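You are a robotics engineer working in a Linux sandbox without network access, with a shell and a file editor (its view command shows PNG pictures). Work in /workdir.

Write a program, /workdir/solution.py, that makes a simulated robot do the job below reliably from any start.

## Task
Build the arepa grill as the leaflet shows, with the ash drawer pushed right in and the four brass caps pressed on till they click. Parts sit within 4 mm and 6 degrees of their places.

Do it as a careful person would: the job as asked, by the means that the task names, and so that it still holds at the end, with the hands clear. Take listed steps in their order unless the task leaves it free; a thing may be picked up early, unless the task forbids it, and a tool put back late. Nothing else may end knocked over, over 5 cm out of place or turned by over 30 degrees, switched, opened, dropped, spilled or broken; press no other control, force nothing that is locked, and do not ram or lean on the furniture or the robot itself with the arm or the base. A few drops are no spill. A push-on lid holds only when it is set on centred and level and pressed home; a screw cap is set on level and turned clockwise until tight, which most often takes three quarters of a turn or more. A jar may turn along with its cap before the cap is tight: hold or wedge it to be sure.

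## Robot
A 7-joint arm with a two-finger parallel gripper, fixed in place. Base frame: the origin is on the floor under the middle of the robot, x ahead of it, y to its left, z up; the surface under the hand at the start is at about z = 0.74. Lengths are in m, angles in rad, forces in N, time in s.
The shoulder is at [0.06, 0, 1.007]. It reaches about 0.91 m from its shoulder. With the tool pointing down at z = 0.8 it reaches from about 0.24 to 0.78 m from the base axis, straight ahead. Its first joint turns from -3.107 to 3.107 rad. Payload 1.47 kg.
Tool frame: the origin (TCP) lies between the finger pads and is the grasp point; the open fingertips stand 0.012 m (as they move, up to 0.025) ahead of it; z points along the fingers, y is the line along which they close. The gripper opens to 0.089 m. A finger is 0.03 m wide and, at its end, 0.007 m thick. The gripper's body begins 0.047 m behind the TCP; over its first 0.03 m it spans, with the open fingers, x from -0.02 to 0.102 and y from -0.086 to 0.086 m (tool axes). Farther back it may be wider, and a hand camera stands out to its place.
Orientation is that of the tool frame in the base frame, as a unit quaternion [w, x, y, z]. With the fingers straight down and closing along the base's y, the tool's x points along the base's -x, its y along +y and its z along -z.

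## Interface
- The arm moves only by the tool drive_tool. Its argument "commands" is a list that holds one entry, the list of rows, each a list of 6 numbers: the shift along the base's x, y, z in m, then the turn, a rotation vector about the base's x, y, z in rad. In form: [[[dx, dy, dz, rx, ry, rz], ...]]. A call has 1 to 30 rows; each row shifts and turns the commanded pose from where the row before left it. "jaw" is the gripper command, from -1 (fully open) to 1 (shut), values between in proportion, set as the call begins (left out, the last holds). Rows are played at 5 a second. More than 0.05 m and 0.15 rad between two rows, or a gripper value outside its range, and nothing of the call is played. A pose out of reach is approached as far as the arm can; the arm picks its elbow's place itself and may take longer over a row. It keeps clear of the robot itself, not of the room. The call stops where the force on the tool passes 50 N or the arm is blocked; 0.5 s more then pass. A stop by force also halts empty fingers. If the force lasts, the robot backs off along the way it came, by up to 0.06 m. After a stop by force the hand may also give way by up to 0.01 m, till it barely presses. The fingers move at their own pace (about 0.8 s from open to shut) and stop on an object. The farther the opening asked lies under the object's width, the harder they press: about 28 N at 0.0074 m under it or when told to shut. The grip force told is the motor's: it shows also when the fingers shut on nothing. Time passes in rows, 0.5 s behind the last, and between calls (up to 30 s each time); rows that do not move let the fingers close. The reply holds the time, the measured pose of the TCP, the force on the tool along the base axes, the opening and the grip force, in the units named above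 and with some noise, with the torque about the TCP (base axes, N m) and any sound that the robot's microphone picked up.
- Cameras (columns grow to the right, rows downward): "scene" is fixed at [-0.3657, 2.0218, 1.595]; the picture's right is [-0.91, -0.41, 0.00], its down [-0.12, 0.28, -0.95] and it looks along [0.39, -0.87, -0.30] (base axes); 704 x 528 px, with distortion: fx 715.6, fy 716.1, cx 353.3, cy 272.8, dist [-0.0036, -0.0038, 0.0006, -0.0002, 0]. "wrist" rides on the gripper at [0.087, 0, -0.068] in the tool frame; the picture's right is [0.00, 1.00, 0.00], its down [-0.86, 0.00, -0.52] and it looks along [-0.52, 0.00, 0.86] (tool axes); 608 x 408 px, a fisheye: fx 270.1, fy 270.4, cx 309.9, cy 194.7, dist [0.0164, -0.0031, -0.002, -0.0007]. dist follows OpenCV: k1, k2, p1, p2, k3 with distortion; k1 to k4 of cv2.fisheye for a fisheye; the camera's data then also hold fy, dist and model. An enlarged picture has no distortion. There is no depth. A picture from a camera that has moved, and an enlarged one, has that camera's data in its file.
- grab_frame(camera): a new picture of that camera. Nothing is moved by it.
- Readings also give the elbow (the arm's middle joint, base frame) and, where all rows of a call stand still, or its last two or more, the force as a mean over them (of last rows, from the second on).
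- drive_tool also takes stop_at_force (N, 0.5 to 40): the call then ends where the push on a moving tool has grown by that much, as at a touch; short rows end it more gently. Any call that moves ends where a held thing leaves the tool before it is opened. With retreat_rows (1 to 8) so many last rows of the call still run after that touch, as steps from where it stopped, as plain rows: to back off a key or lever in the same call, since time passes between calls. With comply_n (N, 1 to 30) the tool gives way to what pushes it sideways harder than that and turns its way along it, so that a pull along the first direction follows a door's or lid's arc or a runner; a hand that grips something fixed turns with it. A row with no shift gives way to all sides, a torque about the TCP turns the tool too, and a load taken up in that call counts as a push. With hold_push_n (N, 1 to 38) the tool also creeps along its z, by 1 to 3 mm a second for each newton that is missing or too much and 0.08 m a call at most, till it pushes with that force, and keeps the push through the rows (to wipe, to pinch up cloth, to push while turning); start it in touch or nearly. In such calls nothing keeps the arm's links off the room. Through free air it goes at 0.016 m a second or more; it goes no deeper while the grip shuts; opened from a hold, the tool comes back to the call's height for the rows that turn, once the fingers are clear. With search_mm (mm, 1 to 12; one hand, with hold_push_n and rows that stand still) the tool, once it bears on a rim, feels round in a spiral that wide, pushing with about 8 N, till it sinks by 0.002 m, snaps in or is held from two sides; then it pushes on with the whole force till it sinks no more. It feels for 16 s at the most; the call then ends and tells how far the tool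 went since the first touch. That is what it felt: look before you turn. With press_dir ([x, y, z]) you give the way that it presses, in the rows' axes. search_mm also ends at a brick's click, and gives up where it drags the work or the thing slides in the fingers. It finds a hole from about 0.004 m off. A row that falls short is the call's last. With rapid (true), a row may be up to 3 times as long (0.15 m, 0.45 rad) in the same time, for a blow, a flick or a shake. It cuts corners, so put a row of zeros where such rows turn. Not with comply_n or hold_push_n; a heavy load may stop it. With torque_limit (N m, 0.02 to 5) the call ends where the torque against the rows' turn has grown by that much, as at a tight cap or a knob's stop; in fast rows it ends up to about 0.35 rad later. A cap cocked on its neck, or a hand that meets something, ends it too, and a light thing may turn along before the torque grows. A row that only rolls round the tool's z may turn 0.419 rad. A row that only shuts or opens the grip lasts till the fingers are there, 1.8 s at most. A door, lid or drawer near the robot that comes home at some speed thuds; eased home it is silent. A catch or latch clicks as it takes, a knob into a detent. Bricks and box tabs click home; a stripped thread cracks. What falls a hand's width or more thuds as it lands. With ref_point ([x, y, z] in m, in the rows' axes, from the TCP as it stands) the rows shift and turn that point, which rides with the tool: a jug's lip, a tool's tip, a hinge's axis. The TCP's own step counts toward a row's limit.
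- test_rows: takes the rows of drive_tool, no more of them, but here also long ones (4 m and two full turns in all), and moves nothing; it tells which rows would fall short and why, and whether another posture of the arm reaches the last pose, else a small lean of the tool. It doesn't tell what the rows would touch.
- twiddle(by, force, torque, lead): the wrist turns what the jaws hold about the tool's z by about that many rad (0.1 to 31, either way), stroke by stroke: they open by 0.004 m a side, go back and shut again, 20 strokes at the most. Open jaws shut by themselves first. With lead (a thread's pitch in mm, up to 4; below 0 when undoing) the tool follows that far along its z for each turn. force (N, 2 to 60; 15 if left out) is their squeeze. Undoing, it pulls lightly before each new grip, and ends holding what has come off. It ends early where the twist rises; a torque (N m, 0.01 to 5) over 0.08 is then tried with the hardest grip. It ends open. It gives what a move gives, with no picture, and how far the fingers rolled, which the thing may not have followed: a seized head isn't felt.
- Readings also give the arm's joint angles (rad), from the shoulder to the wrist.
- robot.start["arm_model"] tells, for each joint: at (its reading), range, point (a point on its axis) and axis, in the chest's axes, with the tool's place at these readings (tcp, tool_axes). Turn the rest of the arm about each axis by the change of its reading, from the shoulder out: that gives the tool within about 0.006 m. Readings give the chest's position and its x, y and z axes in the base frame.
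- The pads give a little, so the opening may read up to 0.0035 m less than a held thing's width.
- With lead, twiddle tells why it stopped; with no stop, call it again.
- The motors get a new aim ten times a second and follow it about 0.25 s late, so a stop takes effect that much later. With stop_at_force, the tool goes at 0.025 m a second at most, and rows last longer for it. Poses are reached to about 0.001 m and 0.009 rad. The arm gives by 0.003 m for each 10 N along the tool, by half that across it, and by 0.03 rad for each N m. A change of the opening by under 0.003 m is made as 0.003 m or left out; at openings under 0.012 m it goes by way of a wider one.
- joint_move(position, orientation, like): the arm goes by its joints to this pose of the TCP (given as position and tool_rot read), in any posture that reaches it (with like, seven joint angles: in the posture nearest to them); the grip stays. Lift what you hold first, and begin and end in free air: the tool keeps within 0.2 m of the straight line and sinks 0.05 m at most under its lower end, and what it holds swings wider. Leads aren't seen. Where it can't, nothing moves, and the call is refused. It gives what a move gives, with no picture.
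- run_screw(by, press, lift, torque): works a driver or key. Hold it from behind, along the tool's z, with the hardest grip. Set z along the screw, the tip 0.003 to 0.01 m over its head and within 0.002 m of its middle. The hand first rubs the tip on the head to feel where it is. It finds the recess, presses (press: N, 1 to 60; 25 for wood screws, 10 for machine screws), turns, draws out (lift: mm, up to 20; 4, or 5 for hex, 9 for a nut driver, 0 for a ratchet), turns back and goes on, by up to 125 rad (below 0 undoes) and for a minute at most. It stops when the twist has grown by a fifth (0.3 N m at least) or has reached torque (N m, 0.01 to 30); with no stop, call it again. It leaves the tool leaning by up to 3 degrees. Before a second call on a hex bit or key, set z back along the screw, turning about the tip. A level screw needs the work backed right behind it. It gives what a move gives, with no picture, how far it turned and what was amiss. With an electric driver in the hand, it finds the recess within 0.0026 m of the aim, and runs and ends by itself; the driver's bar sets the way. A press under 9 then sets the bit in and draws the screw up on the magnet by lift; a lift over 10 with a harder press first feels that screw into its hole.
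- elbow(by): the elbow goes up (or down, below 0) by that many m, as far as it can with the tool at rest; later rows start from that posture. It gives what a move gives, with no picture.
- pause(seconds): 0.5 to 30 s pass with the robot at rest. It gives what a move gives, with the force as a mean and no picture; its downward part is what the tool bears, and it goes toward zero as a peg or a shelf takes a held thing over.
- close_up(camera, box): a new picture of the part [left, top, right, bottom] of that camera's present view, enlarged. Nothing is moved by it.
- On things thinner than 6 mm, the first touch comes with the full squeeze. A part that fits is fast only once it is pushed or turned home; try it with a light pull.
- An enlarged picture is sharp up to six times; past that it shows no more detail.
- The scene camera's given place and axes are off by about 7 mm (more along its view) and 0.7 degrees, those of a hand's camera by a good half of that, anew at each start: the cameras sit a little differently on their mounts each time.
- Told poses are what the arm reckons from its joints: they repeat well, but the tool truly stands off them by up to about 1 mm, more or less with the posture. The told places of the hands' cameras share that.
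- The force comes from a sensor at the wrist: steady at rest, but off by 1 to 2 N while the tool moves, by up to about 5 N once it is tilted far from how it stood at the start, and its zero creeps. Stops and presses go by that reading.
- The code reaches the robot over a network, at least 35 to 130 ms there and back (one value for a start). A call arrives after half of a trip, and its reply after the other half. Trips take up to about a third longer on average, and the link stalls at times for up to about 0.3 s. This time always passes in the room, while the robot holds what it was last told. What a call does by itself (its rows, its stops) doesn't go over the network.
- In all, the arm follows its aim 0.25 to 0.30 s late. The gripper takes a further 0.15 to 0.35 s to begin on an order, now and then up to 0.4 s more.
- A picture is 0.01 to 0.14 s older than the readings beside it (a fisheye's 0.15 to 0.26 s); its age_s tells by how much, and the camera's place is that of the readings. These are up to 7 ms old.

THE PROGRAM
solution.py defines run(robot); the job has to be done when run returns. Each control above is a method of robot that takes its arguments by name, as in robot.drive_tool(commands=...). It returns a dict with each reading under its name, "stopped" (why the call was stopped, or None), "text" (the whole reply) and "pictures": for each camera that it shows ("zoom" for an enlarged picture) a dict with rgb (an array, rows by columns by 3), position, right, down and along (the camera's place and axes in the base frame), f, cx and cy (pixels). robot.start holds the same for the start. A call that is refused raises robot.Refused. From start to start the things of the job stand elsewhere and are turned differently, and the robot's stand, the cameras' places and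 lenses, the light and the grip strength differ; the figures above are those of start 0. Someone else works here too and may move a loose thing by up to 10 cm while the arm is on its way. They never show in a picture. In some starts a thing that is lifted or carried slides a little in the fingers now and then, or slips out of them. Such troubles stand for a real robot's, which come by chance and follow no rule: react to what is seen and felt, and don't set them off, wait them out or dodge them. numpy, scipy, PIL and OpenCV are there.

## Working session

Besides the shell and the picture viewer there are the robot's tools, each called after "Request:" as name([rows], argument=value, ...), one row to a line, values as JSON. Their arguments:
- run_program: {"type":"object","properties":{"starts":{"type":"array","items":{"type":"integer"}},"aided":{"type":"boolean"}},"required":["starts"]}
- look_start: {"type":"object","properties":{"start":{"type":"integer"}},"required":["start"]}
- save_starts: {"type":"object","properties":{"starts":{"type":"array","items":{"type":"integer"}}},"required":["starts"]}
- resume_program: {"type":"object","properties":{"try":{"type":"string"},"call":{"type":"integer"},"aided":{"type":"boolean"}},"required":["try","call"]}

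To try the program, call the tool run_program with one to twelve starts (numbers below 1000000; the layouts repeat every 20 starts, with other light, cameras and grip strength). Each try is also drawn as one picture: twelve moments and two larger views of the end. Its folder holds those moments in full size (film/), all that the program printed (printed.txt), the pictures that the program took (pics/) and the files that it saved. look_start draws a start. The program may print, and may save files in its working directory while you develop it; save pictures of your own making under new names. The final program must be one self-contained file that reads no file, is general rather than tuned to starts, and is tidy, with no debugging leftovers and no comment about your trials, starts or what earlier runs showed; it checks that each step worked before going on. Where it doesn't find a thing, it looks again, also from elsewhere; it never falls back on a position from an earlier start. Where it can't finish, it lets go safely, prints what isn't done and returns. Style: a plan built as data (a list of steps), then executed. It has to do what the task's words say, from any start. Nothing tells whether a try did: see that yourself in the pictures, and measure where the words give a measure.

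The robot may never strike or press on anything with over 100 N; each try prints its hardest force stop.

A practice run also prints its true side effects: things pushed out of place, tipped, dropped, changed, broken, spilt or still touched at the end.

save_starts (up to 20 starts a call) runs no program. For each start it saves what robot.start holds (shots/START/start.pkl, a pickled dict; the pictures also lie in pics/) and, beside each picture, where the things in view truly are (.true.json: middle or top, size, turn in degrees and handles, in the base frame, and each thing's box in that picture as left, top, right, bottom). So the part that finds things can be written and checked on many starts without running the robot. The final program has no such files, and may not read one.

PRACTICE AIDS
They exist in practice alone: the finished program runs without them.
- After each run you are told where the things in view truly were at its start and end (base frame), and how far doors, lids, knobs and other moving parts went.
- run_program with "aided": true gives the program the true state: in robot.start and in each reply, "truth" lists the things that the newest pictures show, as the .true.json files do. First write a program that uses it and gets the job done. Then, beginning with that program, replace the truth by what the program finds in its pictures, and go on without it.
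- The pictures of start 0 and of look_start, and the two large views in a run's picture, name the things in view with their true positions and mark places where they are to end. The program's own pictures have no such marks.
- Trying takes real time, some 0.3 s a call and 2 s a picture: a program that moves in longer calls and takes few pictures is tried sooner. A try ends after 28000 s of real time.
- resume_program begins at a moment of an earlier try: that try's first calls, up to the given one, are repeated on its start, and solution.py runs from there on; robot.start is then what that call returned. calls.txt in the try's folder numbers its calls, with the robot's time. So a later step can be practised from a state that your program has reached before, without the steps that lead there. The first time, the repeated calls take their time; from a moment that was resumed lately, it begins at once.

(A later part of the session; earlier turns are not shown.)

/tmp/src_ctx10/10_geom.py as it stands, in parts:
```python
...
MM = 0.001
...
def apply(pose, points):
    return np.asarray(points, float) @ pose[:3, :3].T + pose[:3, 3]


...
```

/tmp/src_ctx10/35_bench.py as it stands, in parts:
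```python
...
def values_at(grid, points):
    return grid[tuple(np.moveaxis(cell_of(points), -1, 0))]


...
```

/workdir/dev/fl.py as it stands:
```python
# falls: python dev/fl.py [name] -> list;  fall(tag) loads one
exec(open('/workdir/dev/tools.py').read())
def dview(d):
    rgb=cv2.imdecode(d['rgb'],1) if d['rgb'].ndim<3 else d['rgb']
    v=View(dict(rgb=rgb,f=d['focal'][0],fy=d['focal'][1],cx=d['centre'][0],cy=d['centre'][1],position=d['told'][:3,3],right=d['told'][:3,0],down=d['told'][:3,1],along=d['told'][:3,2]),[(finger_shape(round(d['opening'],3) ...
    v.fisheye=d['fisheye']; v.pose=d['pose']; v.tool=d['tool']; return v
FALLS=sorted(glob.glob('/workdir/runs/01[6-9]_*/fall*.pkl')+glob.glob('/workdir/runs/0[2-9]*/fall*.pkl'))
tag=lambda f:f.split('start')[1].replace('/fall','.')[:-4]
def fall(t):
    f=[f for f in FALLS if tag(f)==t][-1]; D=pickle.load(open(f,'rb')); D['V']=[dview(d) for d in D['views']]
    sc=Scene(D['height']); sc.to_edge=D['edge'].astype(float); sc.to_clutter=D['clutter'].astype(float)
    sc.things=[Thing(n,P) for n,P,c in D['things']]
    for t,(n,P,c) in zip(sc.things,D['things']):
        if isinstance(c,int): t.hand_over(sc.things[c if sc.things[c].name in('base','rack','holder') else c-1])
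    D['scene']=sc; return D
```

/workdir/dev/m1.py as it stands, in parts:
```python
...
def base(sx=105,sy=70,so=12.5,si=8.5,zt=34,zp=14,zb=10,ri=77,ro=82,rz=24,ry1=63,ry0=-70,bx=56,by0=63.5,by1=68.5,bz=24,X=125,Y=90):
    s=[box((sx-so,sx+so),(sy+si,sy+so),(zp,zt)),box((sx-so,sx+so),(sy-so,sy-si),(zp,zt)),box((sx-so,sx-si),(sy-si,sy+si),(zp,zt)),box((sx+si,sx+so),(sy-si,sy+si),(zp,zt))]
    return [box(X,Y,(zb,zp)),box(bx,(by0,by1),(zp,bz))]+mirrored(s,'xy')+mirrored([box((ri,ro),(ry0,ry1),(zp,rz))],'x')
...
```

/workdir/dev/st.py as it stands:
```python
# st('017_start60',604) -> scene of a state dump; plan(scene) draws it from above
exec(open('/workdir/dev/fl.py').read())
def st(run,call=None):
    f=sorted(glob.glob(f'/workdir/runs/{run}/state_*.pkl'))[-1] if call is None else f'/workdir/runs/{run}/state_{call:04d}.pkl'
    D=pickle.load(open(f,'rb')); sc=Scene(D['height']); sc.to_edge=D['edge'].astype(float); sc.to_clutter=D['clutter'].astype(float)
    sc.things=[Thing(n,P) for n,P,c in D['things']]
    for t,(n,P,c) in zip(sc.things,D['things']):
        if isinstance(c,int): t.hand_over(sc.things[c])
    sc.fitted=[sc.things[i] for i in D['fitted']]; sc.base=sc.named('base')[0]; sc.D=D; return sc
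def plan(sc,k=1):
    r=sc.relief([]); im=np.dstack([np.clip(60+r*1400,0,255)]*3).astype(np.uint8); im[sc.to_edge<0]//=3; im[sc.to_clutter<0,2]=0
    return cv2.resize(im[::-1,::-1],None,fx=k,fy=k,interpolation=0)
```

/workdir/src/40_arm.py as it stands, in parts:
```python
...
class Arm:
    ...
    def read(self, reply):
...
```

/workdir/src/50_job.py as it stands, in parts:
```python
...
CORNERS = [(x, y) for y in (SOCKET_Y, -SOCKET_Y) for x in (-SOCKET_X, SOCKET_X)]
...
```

View /workdir/runs/018_start86/film.png

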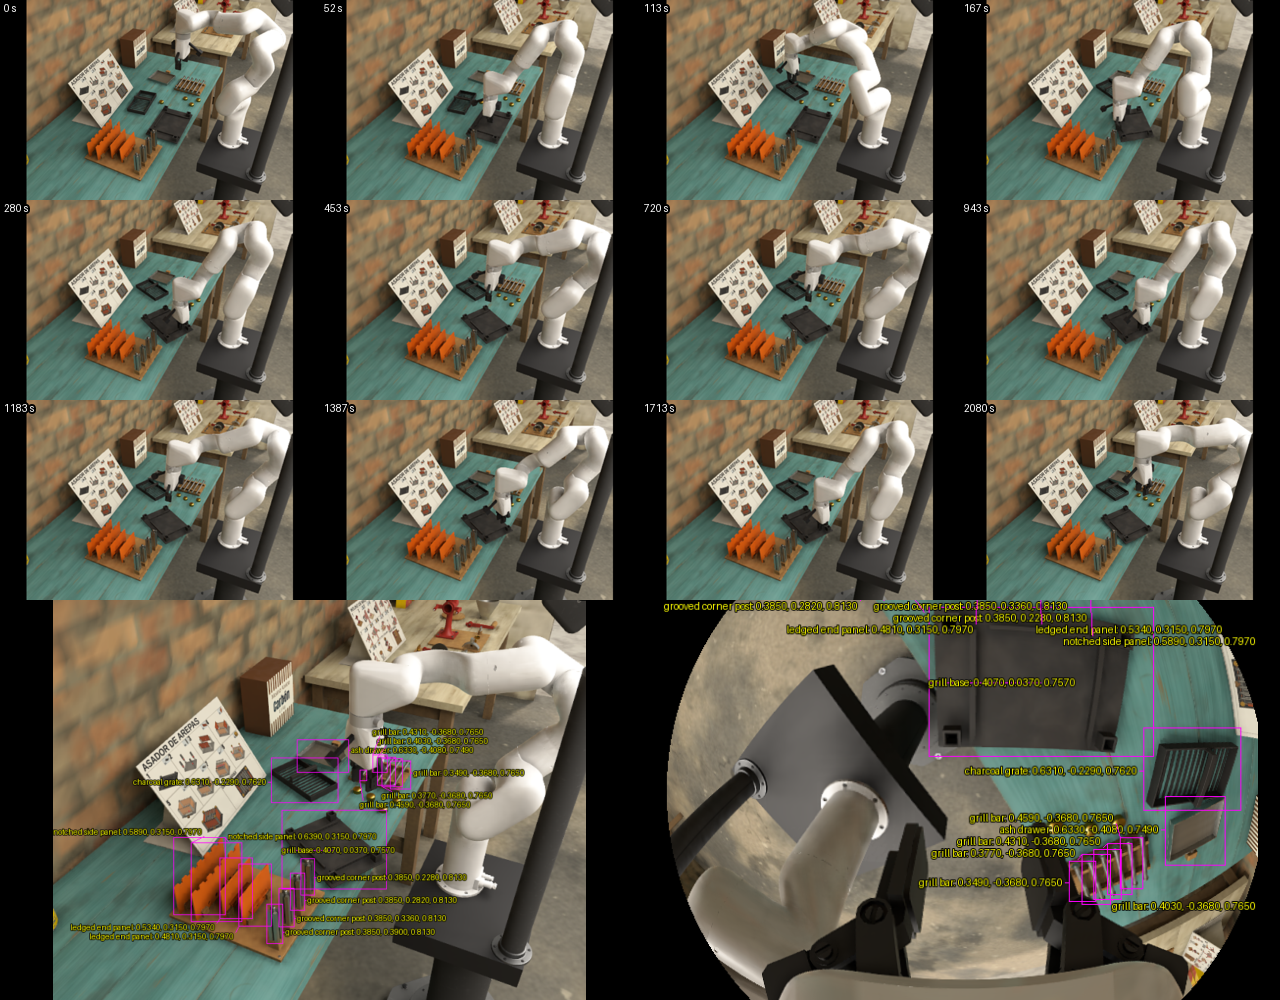

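```bash
cd /workdir && sed -n 1,137p src/20_models.py; cat dev/v.py; OMP_NUM_THREADS=1 python3 dev/v.py runs/018_start86 26 31 32 9
```

```text
# ------------------------------------------------------------------- the kit, in millimetres

SOCKET_X, SOCKET_Y, SOCKET_TOP, PLATE_TOP, STOP_Y, RAIL_X = 105, 70, 34, 12, 65.5, 79.4
TENON, POST_TOP, PEG_TOP = 20, 115, 123
PANEL_TOP, NOTCH_FLOOR, LEDGE_TOP = 94, 84, 32
NOTCHES, CRADLES = [30 * k - 75 for k in range(6)], [28 * k - 70 for k in range(6)]
KNOB_Y, DRAWER_FRONT, DRAWER_BACK, DRAWER_RIM = -68, -45, 79, 16.9
CAP_TOP = 18
RACK_SOCKETS, POST_ROW, RACK_SLOTS = -124, (-81, -27, 27, 81), (-27.5, 26, 79.5, 129.5)


def base_solids():
    wall = np.vstack([box(11, (7, 11), (PLATE_TOP, 32.5)), box(11, (8.4, 11), (32.5, SOCKET_TOP))])
    socket = [apply(flat(SOCKET_X, SOCKET_Y, 0, k * 90 * DEG), wall) for k in range(4)]
    rail = np.vstack([box((RAIL_X - 3.6, RAIL_X + 3.6), (-70, 62), (PLATE_TOP, 20)), box((82, 83), (-87, -70), (PLATE_TOP, 20))])
    stop = box(60, (STOP_Y - 2.5, STOP_Y + 2.5), (PLATE_TOP, 22))
    return [box(124.8, 89.7, (8, PLATE_TOP)), stop, *mirrored([rail], "x"), *mirrored(socket, "xy")]


def post_solids():
    rib = np.vstack([box((2, 11), (2, 11), (TENON, 110)), box((4.2, 11), (4.2, 11), (110, POST_TOP))])
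    peg = lathe((4, POST_TOP), (4, PEG_TOP - 1), (3, PEG_TOP), sides=16)
    return [*mirrored([rib], "xy"), box(4, 4, (TENON, POST_TOP)), box(6.7, 6.7, (0, TENON)), peg]


def sheet_solid(half_length, top):
    return np.vstack([box(half_length - 3, 1.5, (0, 3)), box(half_length, 1.5, (3, top))])


def side_solids():
    feet = np.r_[-99.5, np.add.outer(NOTCHES, [-5.5, 5.5]).ravel(), 99.5].reshape(-1, 2)
    tops = np.r_[-99.5, np.add.outer(NOTCHES, [-7.2, 7.2]).ravel(), 99.5].reshape(-1, 2)
    teeth = [np.vstack([box(tuple(foot), 1.5, (NOTCH_FLOOR, 91.5)), box(tuple(top), 1.5, (91.5, PANEL_TOP))])
             for foot, top in zip(feet, tops)]
    return [sheet_solid(99.5, NOTCH_FLOOR), *teeth]


def drawer_solids():
    length, wall = (DRAWER_FRONT, DRAWER_BACK), (3, DRAWER_RIM)
    walls = [box(74.8, (DRAWER_FRONT + 0.2, DRAWER_FRONT + 2.8), wall), box(74.8, (DRAWER_BACK - 2.8, DRAWER_BACK - 0.2), wall),
             *mirrored([box((72.2, 74.8), (DRAWER_FRONT + 0.2, DRAWER_BACK - 0.2), wall)], "x")]
    knob = np.vstack([box(15 - x, 11 - y, 8.7 - z) for x, y, z in ((0, 3, 3), (3, 0, 3), (3, 3, 0), (1.2, 1.2, 1.2))])
    return [*walls, box(75, length, (0, 3)), knob + (0, KNOB_Y, 10.3), box(4, (-58, DRAWER_FRONT), (7, 13))]


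def grate_solids():
    frame = [*mirrored([box((99, 101.8), 56, (0, 20.5))], "x"), *mirrored([box(101.8, (53, 56), (0, 20.5))], "y")]
    return [*frame, box(5.8, 53, (37.5, 43)), *mirrored([box(5.8, (50, 53), (0, 40))], "y")]


def bar_solids():
    rod = lathe((4.2, -79.9), (5.03, -79.1), (5.03, 79.1), (4.2, 79.9))
    collar = lathe((5, 73.3), (7.5, 75.4), (7.5, 77.2), sides=16)
    return [solid[:, [0, 2, 1]] for solid in (rod, *mirrored([collar], "z"))]


def holder_solids():
    spans = np.r_[-84, np.add.outer(CRADLES, [-5.8, 5.8]).ravel(), 84].reshape(-1, 2)
    return [box(87.5, 67.5, (0, 10)), *mirrored([box(tuple(span), (39.8, 49.6), (10, 26)) for span in spans], "y")]


def rack_fittings():
    sockets = [apply(flat(RACK_SOCKETS, y, 0, k * 90 * DEG), box(14, (8.3, 14), (10, 32.5))) for y in POST_ROW for k in range(4)]
    slots = [block + (x, 5.5, 0) for x, middle in zip(RACK_SLOTS, (45.5, 45.5, 70.5, 70.5))
             for block in mirrored([box((2, 8.5), (middle - 11, middle + 11), (10, 27))], "xy")]
    return sockets + slots


def cap_solids():
    dome = [(19.33 * np.sin(a), 19.33 * np.cos(a) - 1.33) for a in np.linspace(46.4, 6, 4) * DEG]
    return [lathe((14, 0), *dome, sides=20), lathe((4.2, -0.1), (4.2, 1), sides=8)]


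SHAPES = {
    "base": Shape(base_solids()),
    "post": Shape(post_solids()),
    "side panel": Shape(side_solids()),
    "end panel": Shape([sheet_solid(64.5, PANEL_TOP), box(40, 9.3, (LEDGE_TOP - 3, LEDGE_TOP))]),
    "drawer": Shape(drawer_solids()),
    "grate": Shape(grate_solids(), [box((14 * k - 3.1, 14 * k + 3.1), 56, (0, 2.5)) for k in range(-6, 7)]),
    "bar": Shape(bar_solids()),
    "cap": Shape(cap_solids()),
    "rack": Shape([box(154, 115, (0, 10))], rack_fittings()),
    "holder": Shape(holder_solids()),
}


def part_pose(x, y, z, yaw=0):
    return flat(x * MM, y * MM, z * MM, yaw * DEG)


# Where the parts stand in the rack and lie in the bar holder when the kit is unpacked.
PACKED = {
    "rack": [*(("post", part_pose(RACK_SOCKETS, y, 12)) for y in POST_ROW),
             *((name, part_pose(x, 6, 10, 90)) for name, x in zip(["end panel"] * 2 + ["side panel"] * 2, RACK_SLOTS))],
    "holder": [("bar", part_pose(x, 0, 25)) for x in CRADLES],
}

# The turns, in degrees, after which a thing has about the same outline.
LOOKALIKES = {"base": [0, 180], "rack": [0, 180], "holder": [0, 90]}

FINGER_REACH = ([0, 8, 31, 45, 67, 89], [24.5, 25, 25, 23.5, 19.5, 12])


def fingertip(opening):
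    """How far the fingertips stand ahead of the TCP."""
    return np.interp(opening / MM, *FINGER_REACH) * MM


@lru_cache(maxsize=None)
def finger_shape(opening):
    """The fingers and the front of the gripper's body, in the tool's axes."""
    inner, tip = opening / MM / 2 - 0.3, fingertip(opening) / MM + 0.5
    pad = box(15.5, (inner, inner + 7.6), (tip - 42, tip))
    back = box(9.5, (inner + 6, inner + 14), (tip - 50, tip - 13))
    links = np.vstack([box(16, (inner + 4, inner + 19), (tip - 54, tip - 42)), box(17, (10, 54 + 0.7 * inner), (-55, -44))])
    return Shape(mirrored([pad, back, links], "y") + [box(21, 55, (-77, -47))])


@lru_cache(maxsize=None)
def hand_points(opening):
    """Points on the surface of the hand, and how much room each one needs, in the tool's axes."""
    rear = Shape([np.vstack([box(21, 55, (-77, -47)), lathe((40, -135))]), lathe((46, -230), (40, -135)),
                  box((-58, -36), 17, (-122, -80)), box((72, 106), 15, (-94, -56))])
    points = np.vstack([finger_shape(opening).skin(4 * MM), rear.skin(8 * MM)])
    return points, np.interp(points[:, 2], [-45 * MM, -15 * MM], [5 * MM, 0])


def loaded_shape(name, load):
    """A thing's shape, with the (name, pose) parts that it carries."""
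    solids, fillers = [], []
    for part, pose in [(name, np.eye(4)), *load]:
        traced = 0 if part == "bar" != name else SHAPES[part].traced
        placed = [apply(pose, solid) / MM for solid in SHAPES[part].solids]
        solids, fillers = solids + placed[:traced], fillers + placed[traced:]
    return Shape(solids, fillers)
# python dev/v.py RUNDIR n n n -> overlays of recorded fits
exec(open('/workdir/dev/tools.py').read())
def rec(run,n):
    d=pickle.load(open(f'/workdir/runs/{run}/s{int(n):03d}.pkl','rb'))
    if d['rgb'].ndim<3: d['rgb']=cv2.imdecode(d['rgb'],1)
    v=View(dict(rgb=d['rgb'],f=d['focal'][0],fy=d['focal'][1],cx=d['centre'][0],cy=d['centre'][1],position=d['told'][:3,3],right=d['told'][:3,0],down=d['told'][:3,1],along=d['told'][:3,2]),[(finger_shape(round(d['opening'],3)),d['tool'])],np.eye(4))
    v.fisheye=d['fisheye']; v.pose=d['pose']; d['view']=v
    d['shape']=loaded_shape(d['name'],[(n,p) for n,p in d['group'] if n!=d['name']]); d['solids']=[(SHAPES[n],p) for n,p in d['others']]
    return d
if __name__=='__main__':
    ims=[]; run=None
    for a in sys.argv[1:]:
        if '_' in a: run=a; continue
        d=rec(run,a); im=draw(d['view'],[(d['shape'],d['after'])],d['solids'],k=1.0 if len(sys.argv)>5 else 1.3)
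        cv2.putText(im,f"{run} {a} {d['name']}",(5,15),0,.5,(255,255,0),1); ims.append(im)
    sheet(ims,min(3,len(ims)))Traceback (most recent call last):
  File "/workdir/dev/v.py", line 14, in <module>
    d=rec(run,a); im=draw(d['view'],[(d['shape'],d['after'])],d['solids'],k=1.0 if len(sys.argv)>5 else 1.3)
  File "/workdir/dev/v.py", line 4, in rec
    d=pickle.load(open(f'/workdir/runs/{run}/s{int(n):03d}.pkl','rb'))
                  ~~~~^^^^^^^^^^^^^^^^^^^^^^^^^^^^^^^^^^^^^^^^^^^^^^^
FileNotFoundError: [Errno 2] No such file or directory: '/workdir/runs/runs/018_start86/s026.pkl'
```

View /workdir/pics/m.png

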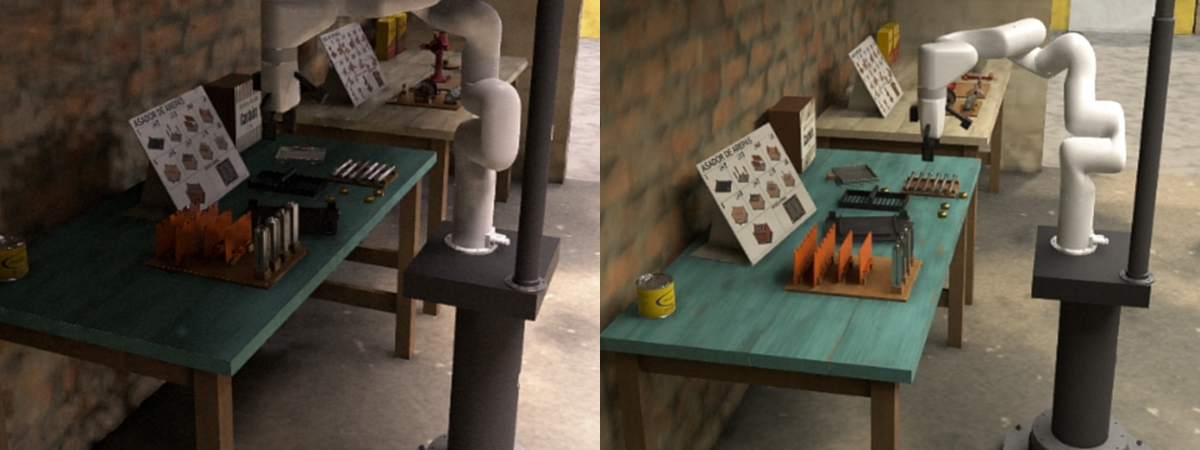

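```bash
cd /workdir && OMP_NUM_THREADS=1 python3 dev/v.py 018_start86 26 31 32 9; cat > /tmp/a2.py <<'E'
exec(open('/workdir/dev/st.py').read())
sc=st('018_start86')
P=sc.base.pose
for c in CORNERS:
    p=apply(P,np.r_[c,0]*MM); print(c,p.round(3),values_at(sc.to_edge,p))
for y in np.arange(-.2,.3,.05):
    xs=np.arange(.2,.4,.002); print(round(y,2),[round(x,3) for x in xs if values_at(sc.to_edge,np.array([x,y]))>0][:1])
E
OMP_NUM_THREADS=1 python3 /tmp/a2.py; grep -i -m5 'bench\|table' shots/6/pics/000_scene.true.json | cut -c1-300
```

```text
(-105, 70) [0.351 0.151 0.74 ] 0.0625
(105, 70) [0.532 0.044 0.74 ] 0.2449951171875
(-105, -70) [0.28 0.03 0.74] -0.01000213623046875
(105, -70) [ 0.461 -0.077  0.74 ] 0.1724853515625
-0.2 [np.float64(0.29)]
-0.15 [np.float64(0.29)]
-0.1 [np.float64(0.29)]
-0.05 [np.float64(0.29)]
-0.0 [np.float64(0.29)]
0.05 [np.float64(0.29)]
0.1 [np.float64(0.29)]
0.15 [np.float64(0.29)]
0.2 [np.float64(0.29)]
0.25 [np.float64(0.29)]
```

View /workdir/pics/m.png

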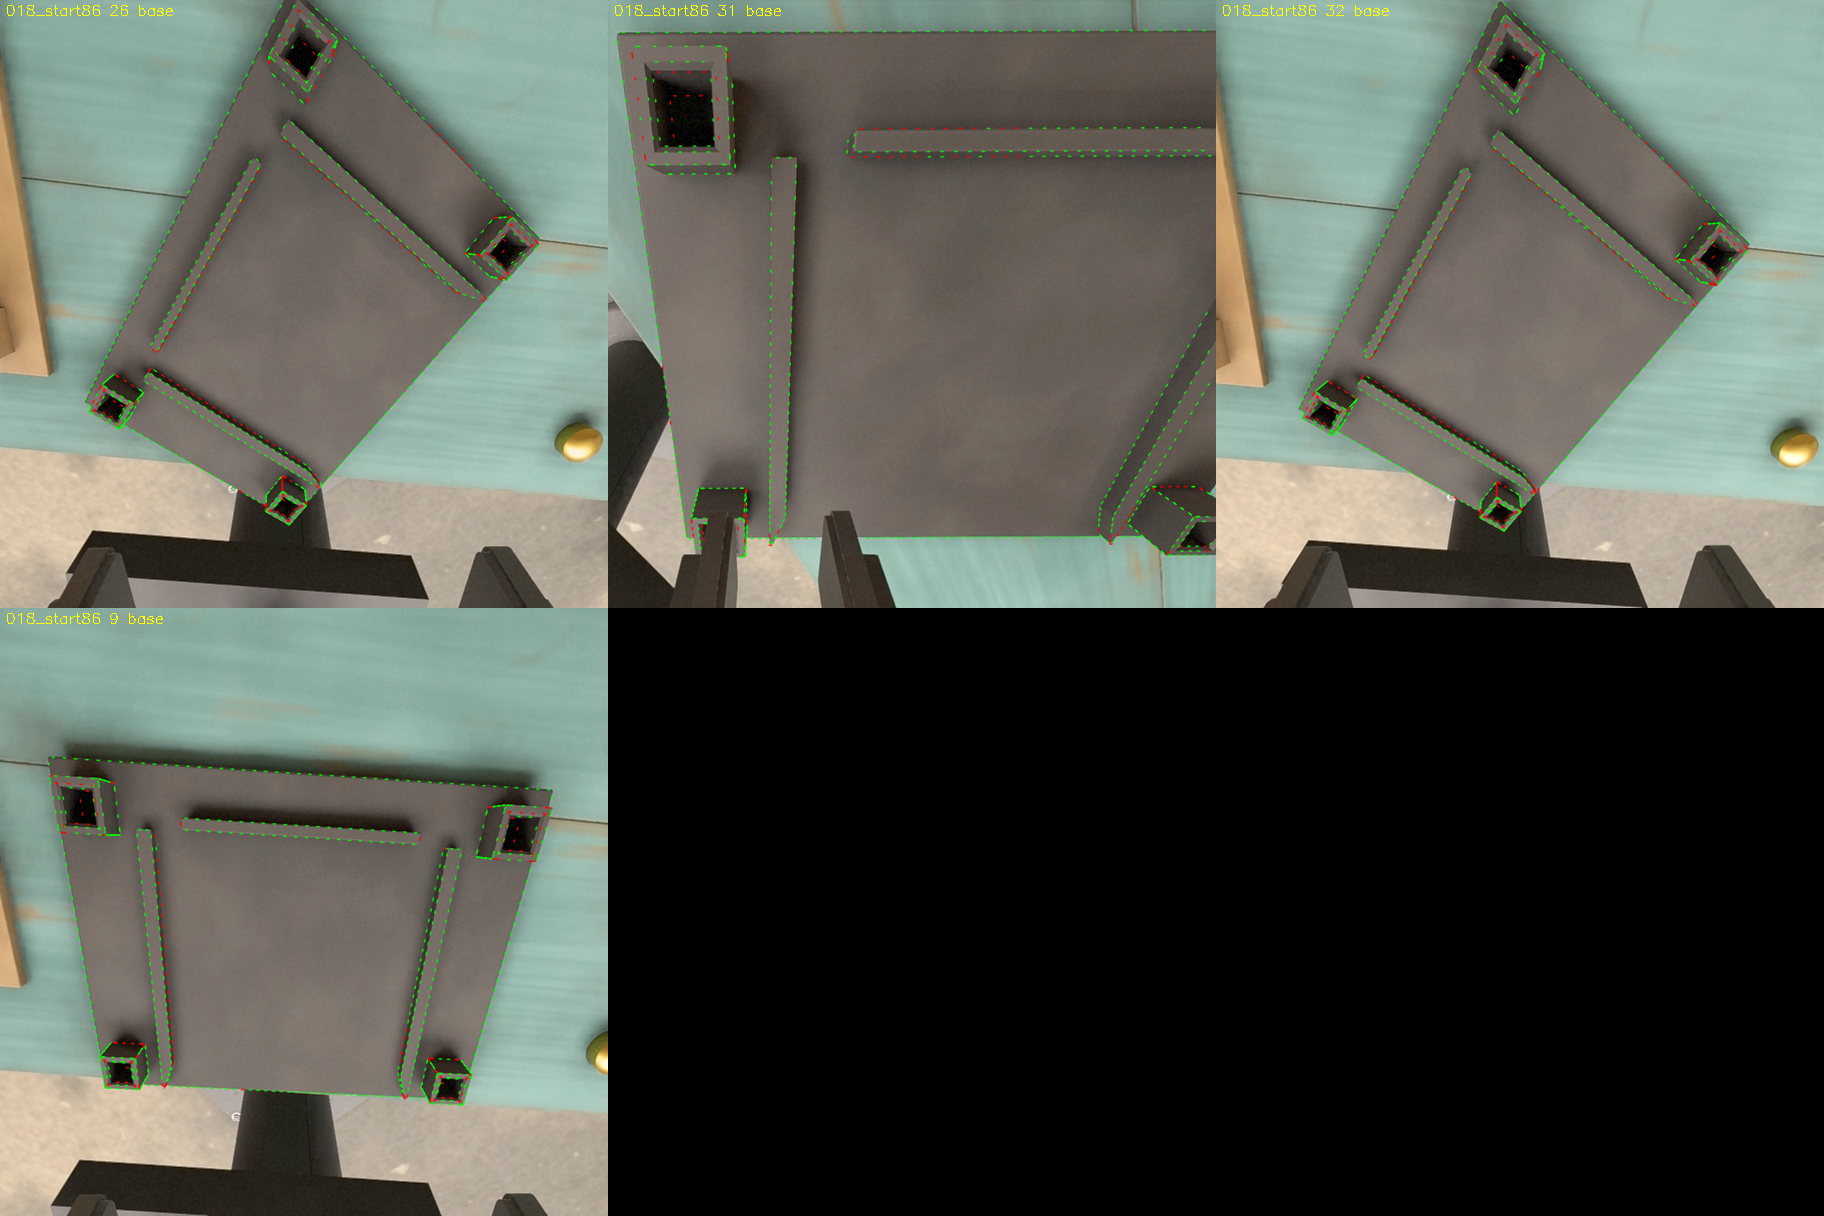

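```bash
cd /workdir && cp -r src /tmp/src_ctx11 && grep -n 'side panel 1' -A14 runs/018_start83/printed.txt | cut -c1-220 | head -70; OMP_NUM_THREADS=1 python3 dev/v.py 018_start83 56 57 59 61
```

```text
91:== side panel 1 of 2 c198 t365 cpu35 real444 rss286
92-  take side panel [638.0 266.1 749.2] cost 0.0 lean 0 w 3 stretch 0.565 roll -65
93-  s56 c201 side panel sup 0.82/163 d[-0.0 -1.7 -0.0][-1.4 0.0 -0.0]
94-  s57 c208 side panel (held) sup 0.60>0.67>0.68/90 d[1.4 -0.3 6.4][0.3 4.9 0.2]
95-  s58 c208 base sup 0.81/503 d[0.9 -0.6 0.0][0.0 0.0 -0.1]
96-    c211 t396 at [611.0 -7.4 890.3] F[0.4 -1.7 -1.4] w2.7 touch  
97:side panel 1 of 2: the side panel did not go down
98:== side panel 1 of 2 c212 t401 cpu36 real495 rss286
99-  s59 c214 side panel (held) sup 0.46>0.52>0.55/96 d[-1.0 0.2 -4.8][0.4 -13.1 0.8]
100-  s60 c214 base sup 0.81/485 d[-0.3 0.2 0.0][0.0 0.0 0.1]
101-    c216 t410 at [611.0 -4.1 889.9] F[0.0 -1.0 -0.8] w2.7 touch  
102:side panel 1 of 2: the side panel did not go down
103:== side panel 1 of 2 c217 t414 cpu37 real518 rss286
104-  s61 c219 side panel (held) sup 0.43>0.49>0.66/91 d[0.4 -0.3 2.3][0.4 -18.2 -0.4]
105-  s62 c219 base sup 0.80/519 d[-0.1 0.3 0.0][0.0 0.0 0.0]
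106-    c221 t422 at [608.9 -0.3 921.2] F[-1.6 2.9 -2.6] w2.7 touch  
107:side panel 1 of 2: the side panel did not go down
108:== side panel 1 of 2 c222 t425 cpu37 real538 rss286
109-  s63 c224 side panel (held) sup 0.52>0.57>0.65/92 d[0.4 -0.4 2.1][0.8 -11.6 0.4]
110-  s64 c224 base sup 0.83/515 d[-0.0 0.2 0.0][0.0 0.0 -0.1]
111-    c228 t436 at [607.5 5.5 895.3] F[-1.0 3.1 -4.3] w2.7 touch  
112:side panel 1 of 2: the side panel did not go down
113-    c232 t451 at [638.2 262.4 865.1] F[-0.2 -0.1 -3.6] w2.7 touch  
114-  let go at [-237.5 196.8 34.1] F[-0.2 -0.1 -3.6] w2.7
115:Not done: side panel 1 of 2, side panel 2 of 2, end panel 1 of 2, end panel 2 of 2, clearing the drawer's lane, drawer 1 of 1, grate 1 of 1, bar 1 of 6, bar 2 of 6, bar 3 of 6, bar 4 of 6, bar 5 of 6, bar 6 of 6, cap
116-                                                                                                                                                                                                                        
```

View /workdir/pics/m.png

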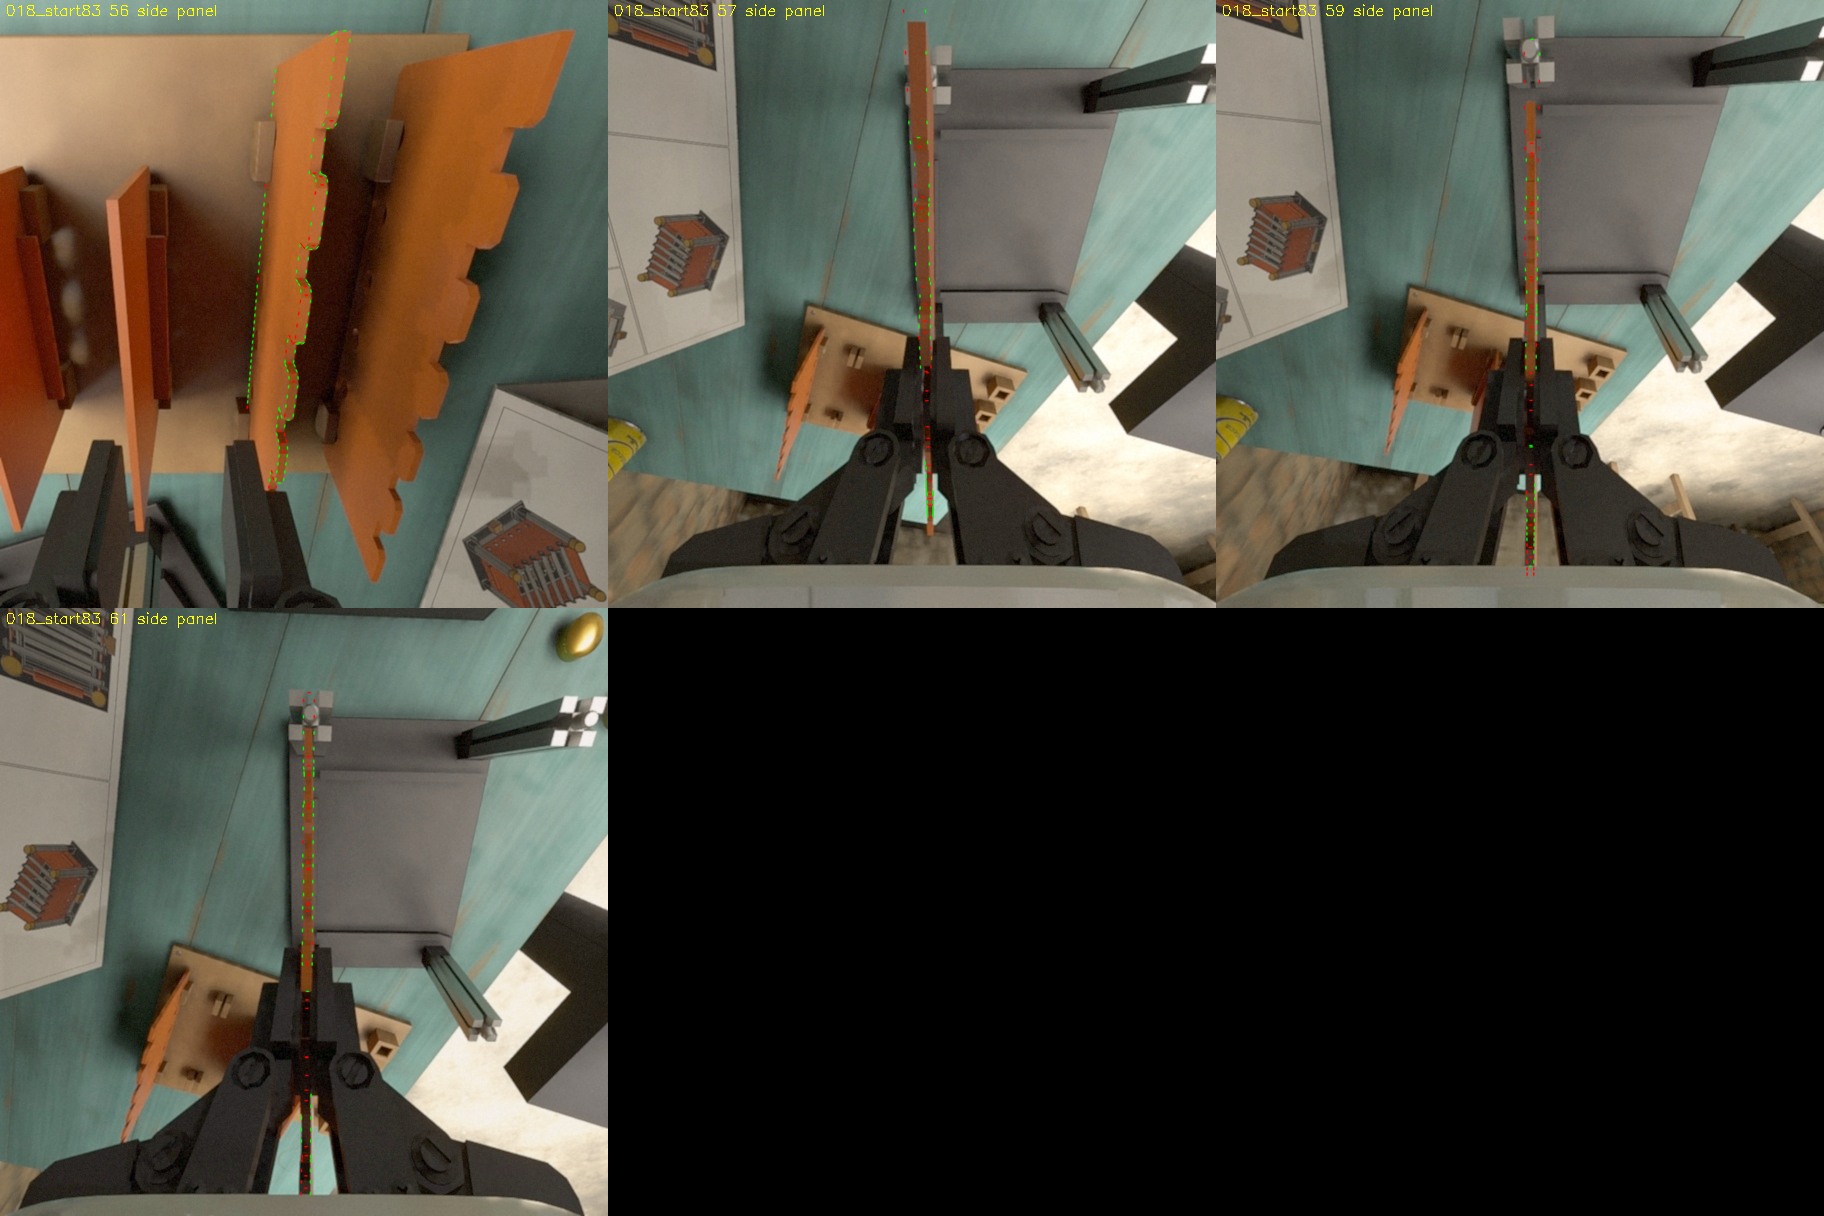

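```bash
cd /workdir && cat src/30_vision.py
```

```text
# ------------------------------------------------------------------------------------- pictures

class View:
    """One picture, with its lens, its told place, and the (shape, pose) pairs of the hand in it."""

    def __init__(self, picture, hand_shapes, mount_error):
        self.rgb = np.asarray(picture["rgb"])
        self.focal = np.array([picture["f"], picture.get("fy", picture["f"])])
        self.centre = np.array([picture["cx"], picture["cy"]])
        self.fisheye = np.array(picture["dist"]) if picture.get("model") == "fisheye" else None
        self.told = shift(*picture["position"])
        axes = np.column_stack([picture["right"], picture["down"], picture["along"]])
        self.told[:3, :3] = Rotation.from_matrix(axes).as_matrix()
        self.pose = self.told @ mount_error
        self.hand = hand_shapes
        smooth = cv2.GaussianBlur(self.rgb.astype(np.float32), (0, 0), 0.7)
        self.slopes = [cv2.Sobel(smooth, -1, *order, scale=1 / 8) for order in ((1, 0), (0, 1))]

    def lens(self, points):
        """The pixels of points that are given in the camera's axes."""
        if self.fisheye is None:
            return points[..., :2] / np.maximum(points[..., 2:], 1e-4) * self.focal + self.centre
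        across = np.maximum(np.hypot(points[..., 0], points[..., 1]), 1e-12)
        angle = np.arctan2(across, points[..., 2])
        bent = angle * np.polyval(np.r_[self.fisheye[::-1], 1], np.minimum(angle, 1.4) ** 2)
        return points[..., :2] * (bent / across)[..., None] * self.focal + self.centre

    def project(self, points):
        return self.lens(apply(inv(self.pose), points))

    def shows(self, pixels, margin=4):
        size = np.array(self.rgb.shape[1::-1])
        inside = ((pixels > margin) & (pixels < size - 1 - margin)).all(axis=-1)
        if self.fisheye is not None:
            inside &= np.linalg.norm(pixels - self.centre, axis=-1) < 0.47 * size[0]
        return inside

    def first_hits(self, rays, things):
        """Depth and normal where rays from the camera meet the hand or the (shape, pose) things."""
        depth, normal = np.full(len(rays), np.inf), np.zeros((len(rays), 3))
        for shape, pose in [*things, *self.hand]:
            far, facing = shape.cast(apply(inv(pose), self.pose[:3, 3]), rays @ pose[:3, :3])
            nearer = far < depth
            depth[nearer], normal[nearer] = far[nearer], facing[nearer] @ pose[:3, :3].T
        return depth, normal


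def sample(image, pixels):
    """The image's values at an array of pixel places."""
    grid = pixels.reshape(len(pixels), -1, 2).astype(np.float32)
    values = cv2.remap(image, grid, None, cv2.INTER_LINEAR, borderMode=cv2.BORDER_REPLICATE)
    return values.reshape(pixels.shape[:-1] + image.shape[2:])


class Trace:
    """The edges of a posed shape that a view should show, and the picture's edges beside them."""

    PITCH = 9

    def __init__(self, view, shape, pose, others, fillers=False):
        self.view = view
        eye = view.pose[:3, 3]
        pixel = np.linalg.norm(apply(pose, shape.middle) - eye) / view.focal[0]
        edge, fraction = shape.edge_samples(apply(inv(pose), eye), self.PITCH * pixel, fillers)
        ends = shape.corners[shape.edges[edge]]
        along = unit(ends[:, 1] - ends[:, 0]) @ pose[:3, :3].T
        local = ends[:, 0] + (ends[:, 1] - ends[:, 0]) * fraction[:, None]
        points = apply(pose, local)
        pixels = view.project(points)
        aside = np.cross(along, unit(points - eye))
        kept = np.flatnonzero(view.shows(pixels) & (np.linalg.norm(aside, axis=1) > 0.25))
        sight = points[kept] - eye
        distance = np.linalg.norm(sight, axis=1)
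        (left, left_face), (right, right_face) = (
            view.first_hits(unit(sight + side * unit(aside[kept])), [(shape, pose), *others])
            for side in (-0.02 * MM, 0.02 * MM))
        unhidden = np.minimum(left, right) > distance - 0.5 * MM
        stands_out = np.maximum(left, right) > distance + 0.7 * MM
        kept = kept[unhidden & (stands_out | ((left_face * right_face).sum(axis=1) < 0.9))]
        self.edge, self.fraction = edge[kept], fraction[kept]
        self.local, self.along, self.pixels = local[kept], along[kept], pixels[kept]
        self.tangent = unit(view.project(points[kept] + 0.1 * MM * along[kept]) - self.pixels)
        self.normal = self.tangent[:, ::-1] * [1, -1]

    def offsets(self, camera_from_shape):
        """How far each sample moves across its edge, in pixels, with the shape posed otherwise."""
        return ((self.view.lens(apply(camera_from_shape, self.local)) - self.pixels) * self.normal).sum(axis=1)

    def scan(self, reach):
        """For each sample and each offset up to reach: how surely, and just where, an edge runs."""
        across = np.arange(-reach, reach + 1)
        grid = (self.pixels[:, None, None] + across[:, None, None] * self.normal[:, None, None]
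                + np.linspace(-4.5, 4.5, 7)[:, None] * self.tangent[:, None, None])
        slope_x, slope_y = (sample(slope, grid) for slope in self.view.slopes)
        cos, sin = self.normal.T.astype(np.float32)[:, :, None, None, None]
        power = ((cos * slope_x + sin * slope_y).mean(axis=2) ** 2).sum(axis=2)
        clutter = ((cos * slope_y - sin * slope_x) ** 2).mean(axis=2).sum(axis=2)
        clutter = ndimage.uniform_filter1d(clutter, 3, axis=1)
        size = np.sqrt(power)
        before, after = np.roll(size, 1, axis=1), np.roll(size, -1, axis=1)
        peak = (size > before) & (size >= after)
        peak[:, [0, -1]] = False
        sure = peak * power / (power + 2 * clutter + 0.3)
        sure *= size / (ndimage.maximum_filter1d(size, 7, axis=1) + 1e-6)
        place = across + peak * 0.5 * (after - before) / np.maximum(2 * size - before - after, 1e-6)
        return sure ** 2, place


# support: the share of a shape's edges that the pictures bear out.
Fit = namedtuple("Fit", "pose support samples")
SEEN, PLAINLY_SEEN = 0.45, 0.72


def best_apart(places, merit, gap, count, pool):
    """The numbers of the best tries, without those whose place is within a gap of a better one's."""
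    order = np.argsort(-merit)[:pool]
    places, left, chosen = places[order], np.ones(len(order), bool), []
    while left.any() and len(chosen) < count:
        chosen.append(left.argmax())
        left &= np.linalg.norm(places - places[chosen[-1]], axis=1) > gap
    return order[chosen]


def align(traces, placings, spread, search=True):
    """Finds the numbers that lay the traces on the pictures' edges.

    placings(numbers) gives each trace's shape in its camera's axes, and spread tells how far each
    number is expected to be off zero. Returns the numbers and, for each sample, how well an edge
    bears it out.
    """
    free = np.flatnonzero(spread)
    basis = np.diag(spread)[free]

    def offsets(scaled):
        return np.concatenate([t.offsets(p) for t, p in zip(traces, placings(scaled @ basis))])

    rates = np.column_stack([offsets(0.01 * row) / 0.01 for row in np.eye(len(free))])
    swing = np.percentile(np.linalg.norm(rates, axis=1), 90)
    reach = int(np.clip(2.2 * swing + 4, 6, 70)) if search else 5
    sure, place = (np.vstack(part) for part in zip(*(t.scan(reach) for t in traces)))
    rows = np.arange(len(sure))
    best = np.zeros(len(free))
    if search:
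        rng = np.random.default_rng(0)
        few = rows[::len(rows) // 500 + 1]
        seeds, width, in_pixels = best[None], 1.0, np.linalg.qr(rates, mode="r").T / np.sqrt(len(rates))
        while True:
            blur = max(1.0, width * swing / (9 if len(free) <= 3 else 5))
            bell = -np.arange(-3 * int(blur), 3 * int(blur) + 1) ** 2 / (2 * blur ** 2)
            field = np.exp(ndimage.grey_dilation(np.log(sure[few] + 1e-6), structure=bell[None]))
            field[:, [0, -1]] = 0
            tries = np.vstack([seeds, rng.choice(seeds, 2000) + width * rng.standard_normal((2000, len(free)))])
            columns = np.clip(np.rint(tries @ rates[few].T).astype(int) + reach, 0, 2 * reach)
            merit = field[np.arange(len(few)), columns].mean(axis=1) * np.exp(-0.01 * (tries ** 2).sum(axis=1))
            seeds = tries[best_apart(tries @ in_pixels, merit, blur, 20, 600)]
            if width * swing < 1.5:
                break
            width *= 0.45
        best = seeds[0]
    for blur in (1.5, 1.2, 1.0, 0.8, 0.7, 0.7):
        miss = place - offsets(best)[:, None]
        pull = sure * np.exp(-miss ** 2 / (2 * blur ** 2))
        nearest = pull.argmax(axis=1)
        weight = pull[rows, nearest]
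        stiffness = (rates.T * weight) @ rates + np.eye(len(free))
        best = best + np.linalg.solve(stiffness, rates.T @ (weight * miss[rows, nearest]) - best)
    borne = (sure * (np.abs(place - offsets(best)[:, None]) < 1.5)).max(axis=1)
    return best @ basis, np.minimum(borne / 0.4, 1)


def fit(shape, pose, views, spread, others=(), pivot=None, search=True):
    """Moves a shape, from the given pose, onto its edges in the views.

    spread gives the expected shifts and turns along the axes of pivot, a frame within the shape.
    """
    pivot = np.eye(4) if pivot is None else pivot
    borne = np.zeros(0)
    for scale in (1.0, 0.25, 0.0) if search else (0.0,):
        traces = [t for t in (Trace(view, shape, pose, others) for view in views) if len(t.local)]
        if sum(len(t.local) for t in traces) < 8:
            return Fit(pose, 0.0, 0)

        def moved(numbers):
            return pose @ pivot @ twist(numbers) @ inv(pivot)

        numbers, borne = align(traces, lambda n: [inv(t.view.pose) @ moved(n) for t in traces],
                               np.asarray(spread) * (scale or 0.25), search=scale > 0)
        pose = moved(numbers)
    return Fit(pose, borne.mean(), len(borne))


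def fit_mount(views, shape, pose):
    """How the camera truly sits on the hand, from views of one flat-lying thing from several sides.

    Returns the mount's error, the thing's pose, and how well the poorest view bears them out.
    """
    spread = np.r_[4 * MM, 4 * MM, 5 * MM, np.full(3, 0.4 * DEG), 8 * MM, 8 * MM, 1.5 * DEG]
    loose = np.r_[12 * MM, 12 * MM, 5 * MM, 0.4 * DEG, 0.4 * DEG, 2 * DEG]
    marks = [view.project(apply(fit(shape, pose, [view], loose).pose, shape.corners)) for view in views]
    error = np.eye(4)

    def corrected(numbers):
        return error @ twist(numbers), pose @ flat(*numbers[6:8], 0, numbers[8])

    def placings(numbers):
        mount, place = corrected(numbers)
        return [inv(view.told @ mount) @ place for view in views]

    def misses(scaled):
        pixels = [view.lens(apply(placing, shape.corners)) for view, placing in zip(views, placings(scaled * spread))]
        return np.r_[0.3 * scaled, np.ravel(pixels) - np.ravel(marks)]

    error, pose = corrected(optimize.least_squares(misses, np.zeros(9), loss="soft_l1").x * spread)
    for _ in range(2):
        for view in views:
            view.pose = view.told @ error
        traces = [Trace(view, shape, pose, ()) for view in views]
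        numbers, borne = align(traces, placings, 0.2 * spread)
        error, pose = corrected(numbers)
    shares = np.split(borne, np.cumsum([len(trace.local) for trace in traces])[:-1])
    return error, pose, min(share.mean() for share in shares)
```

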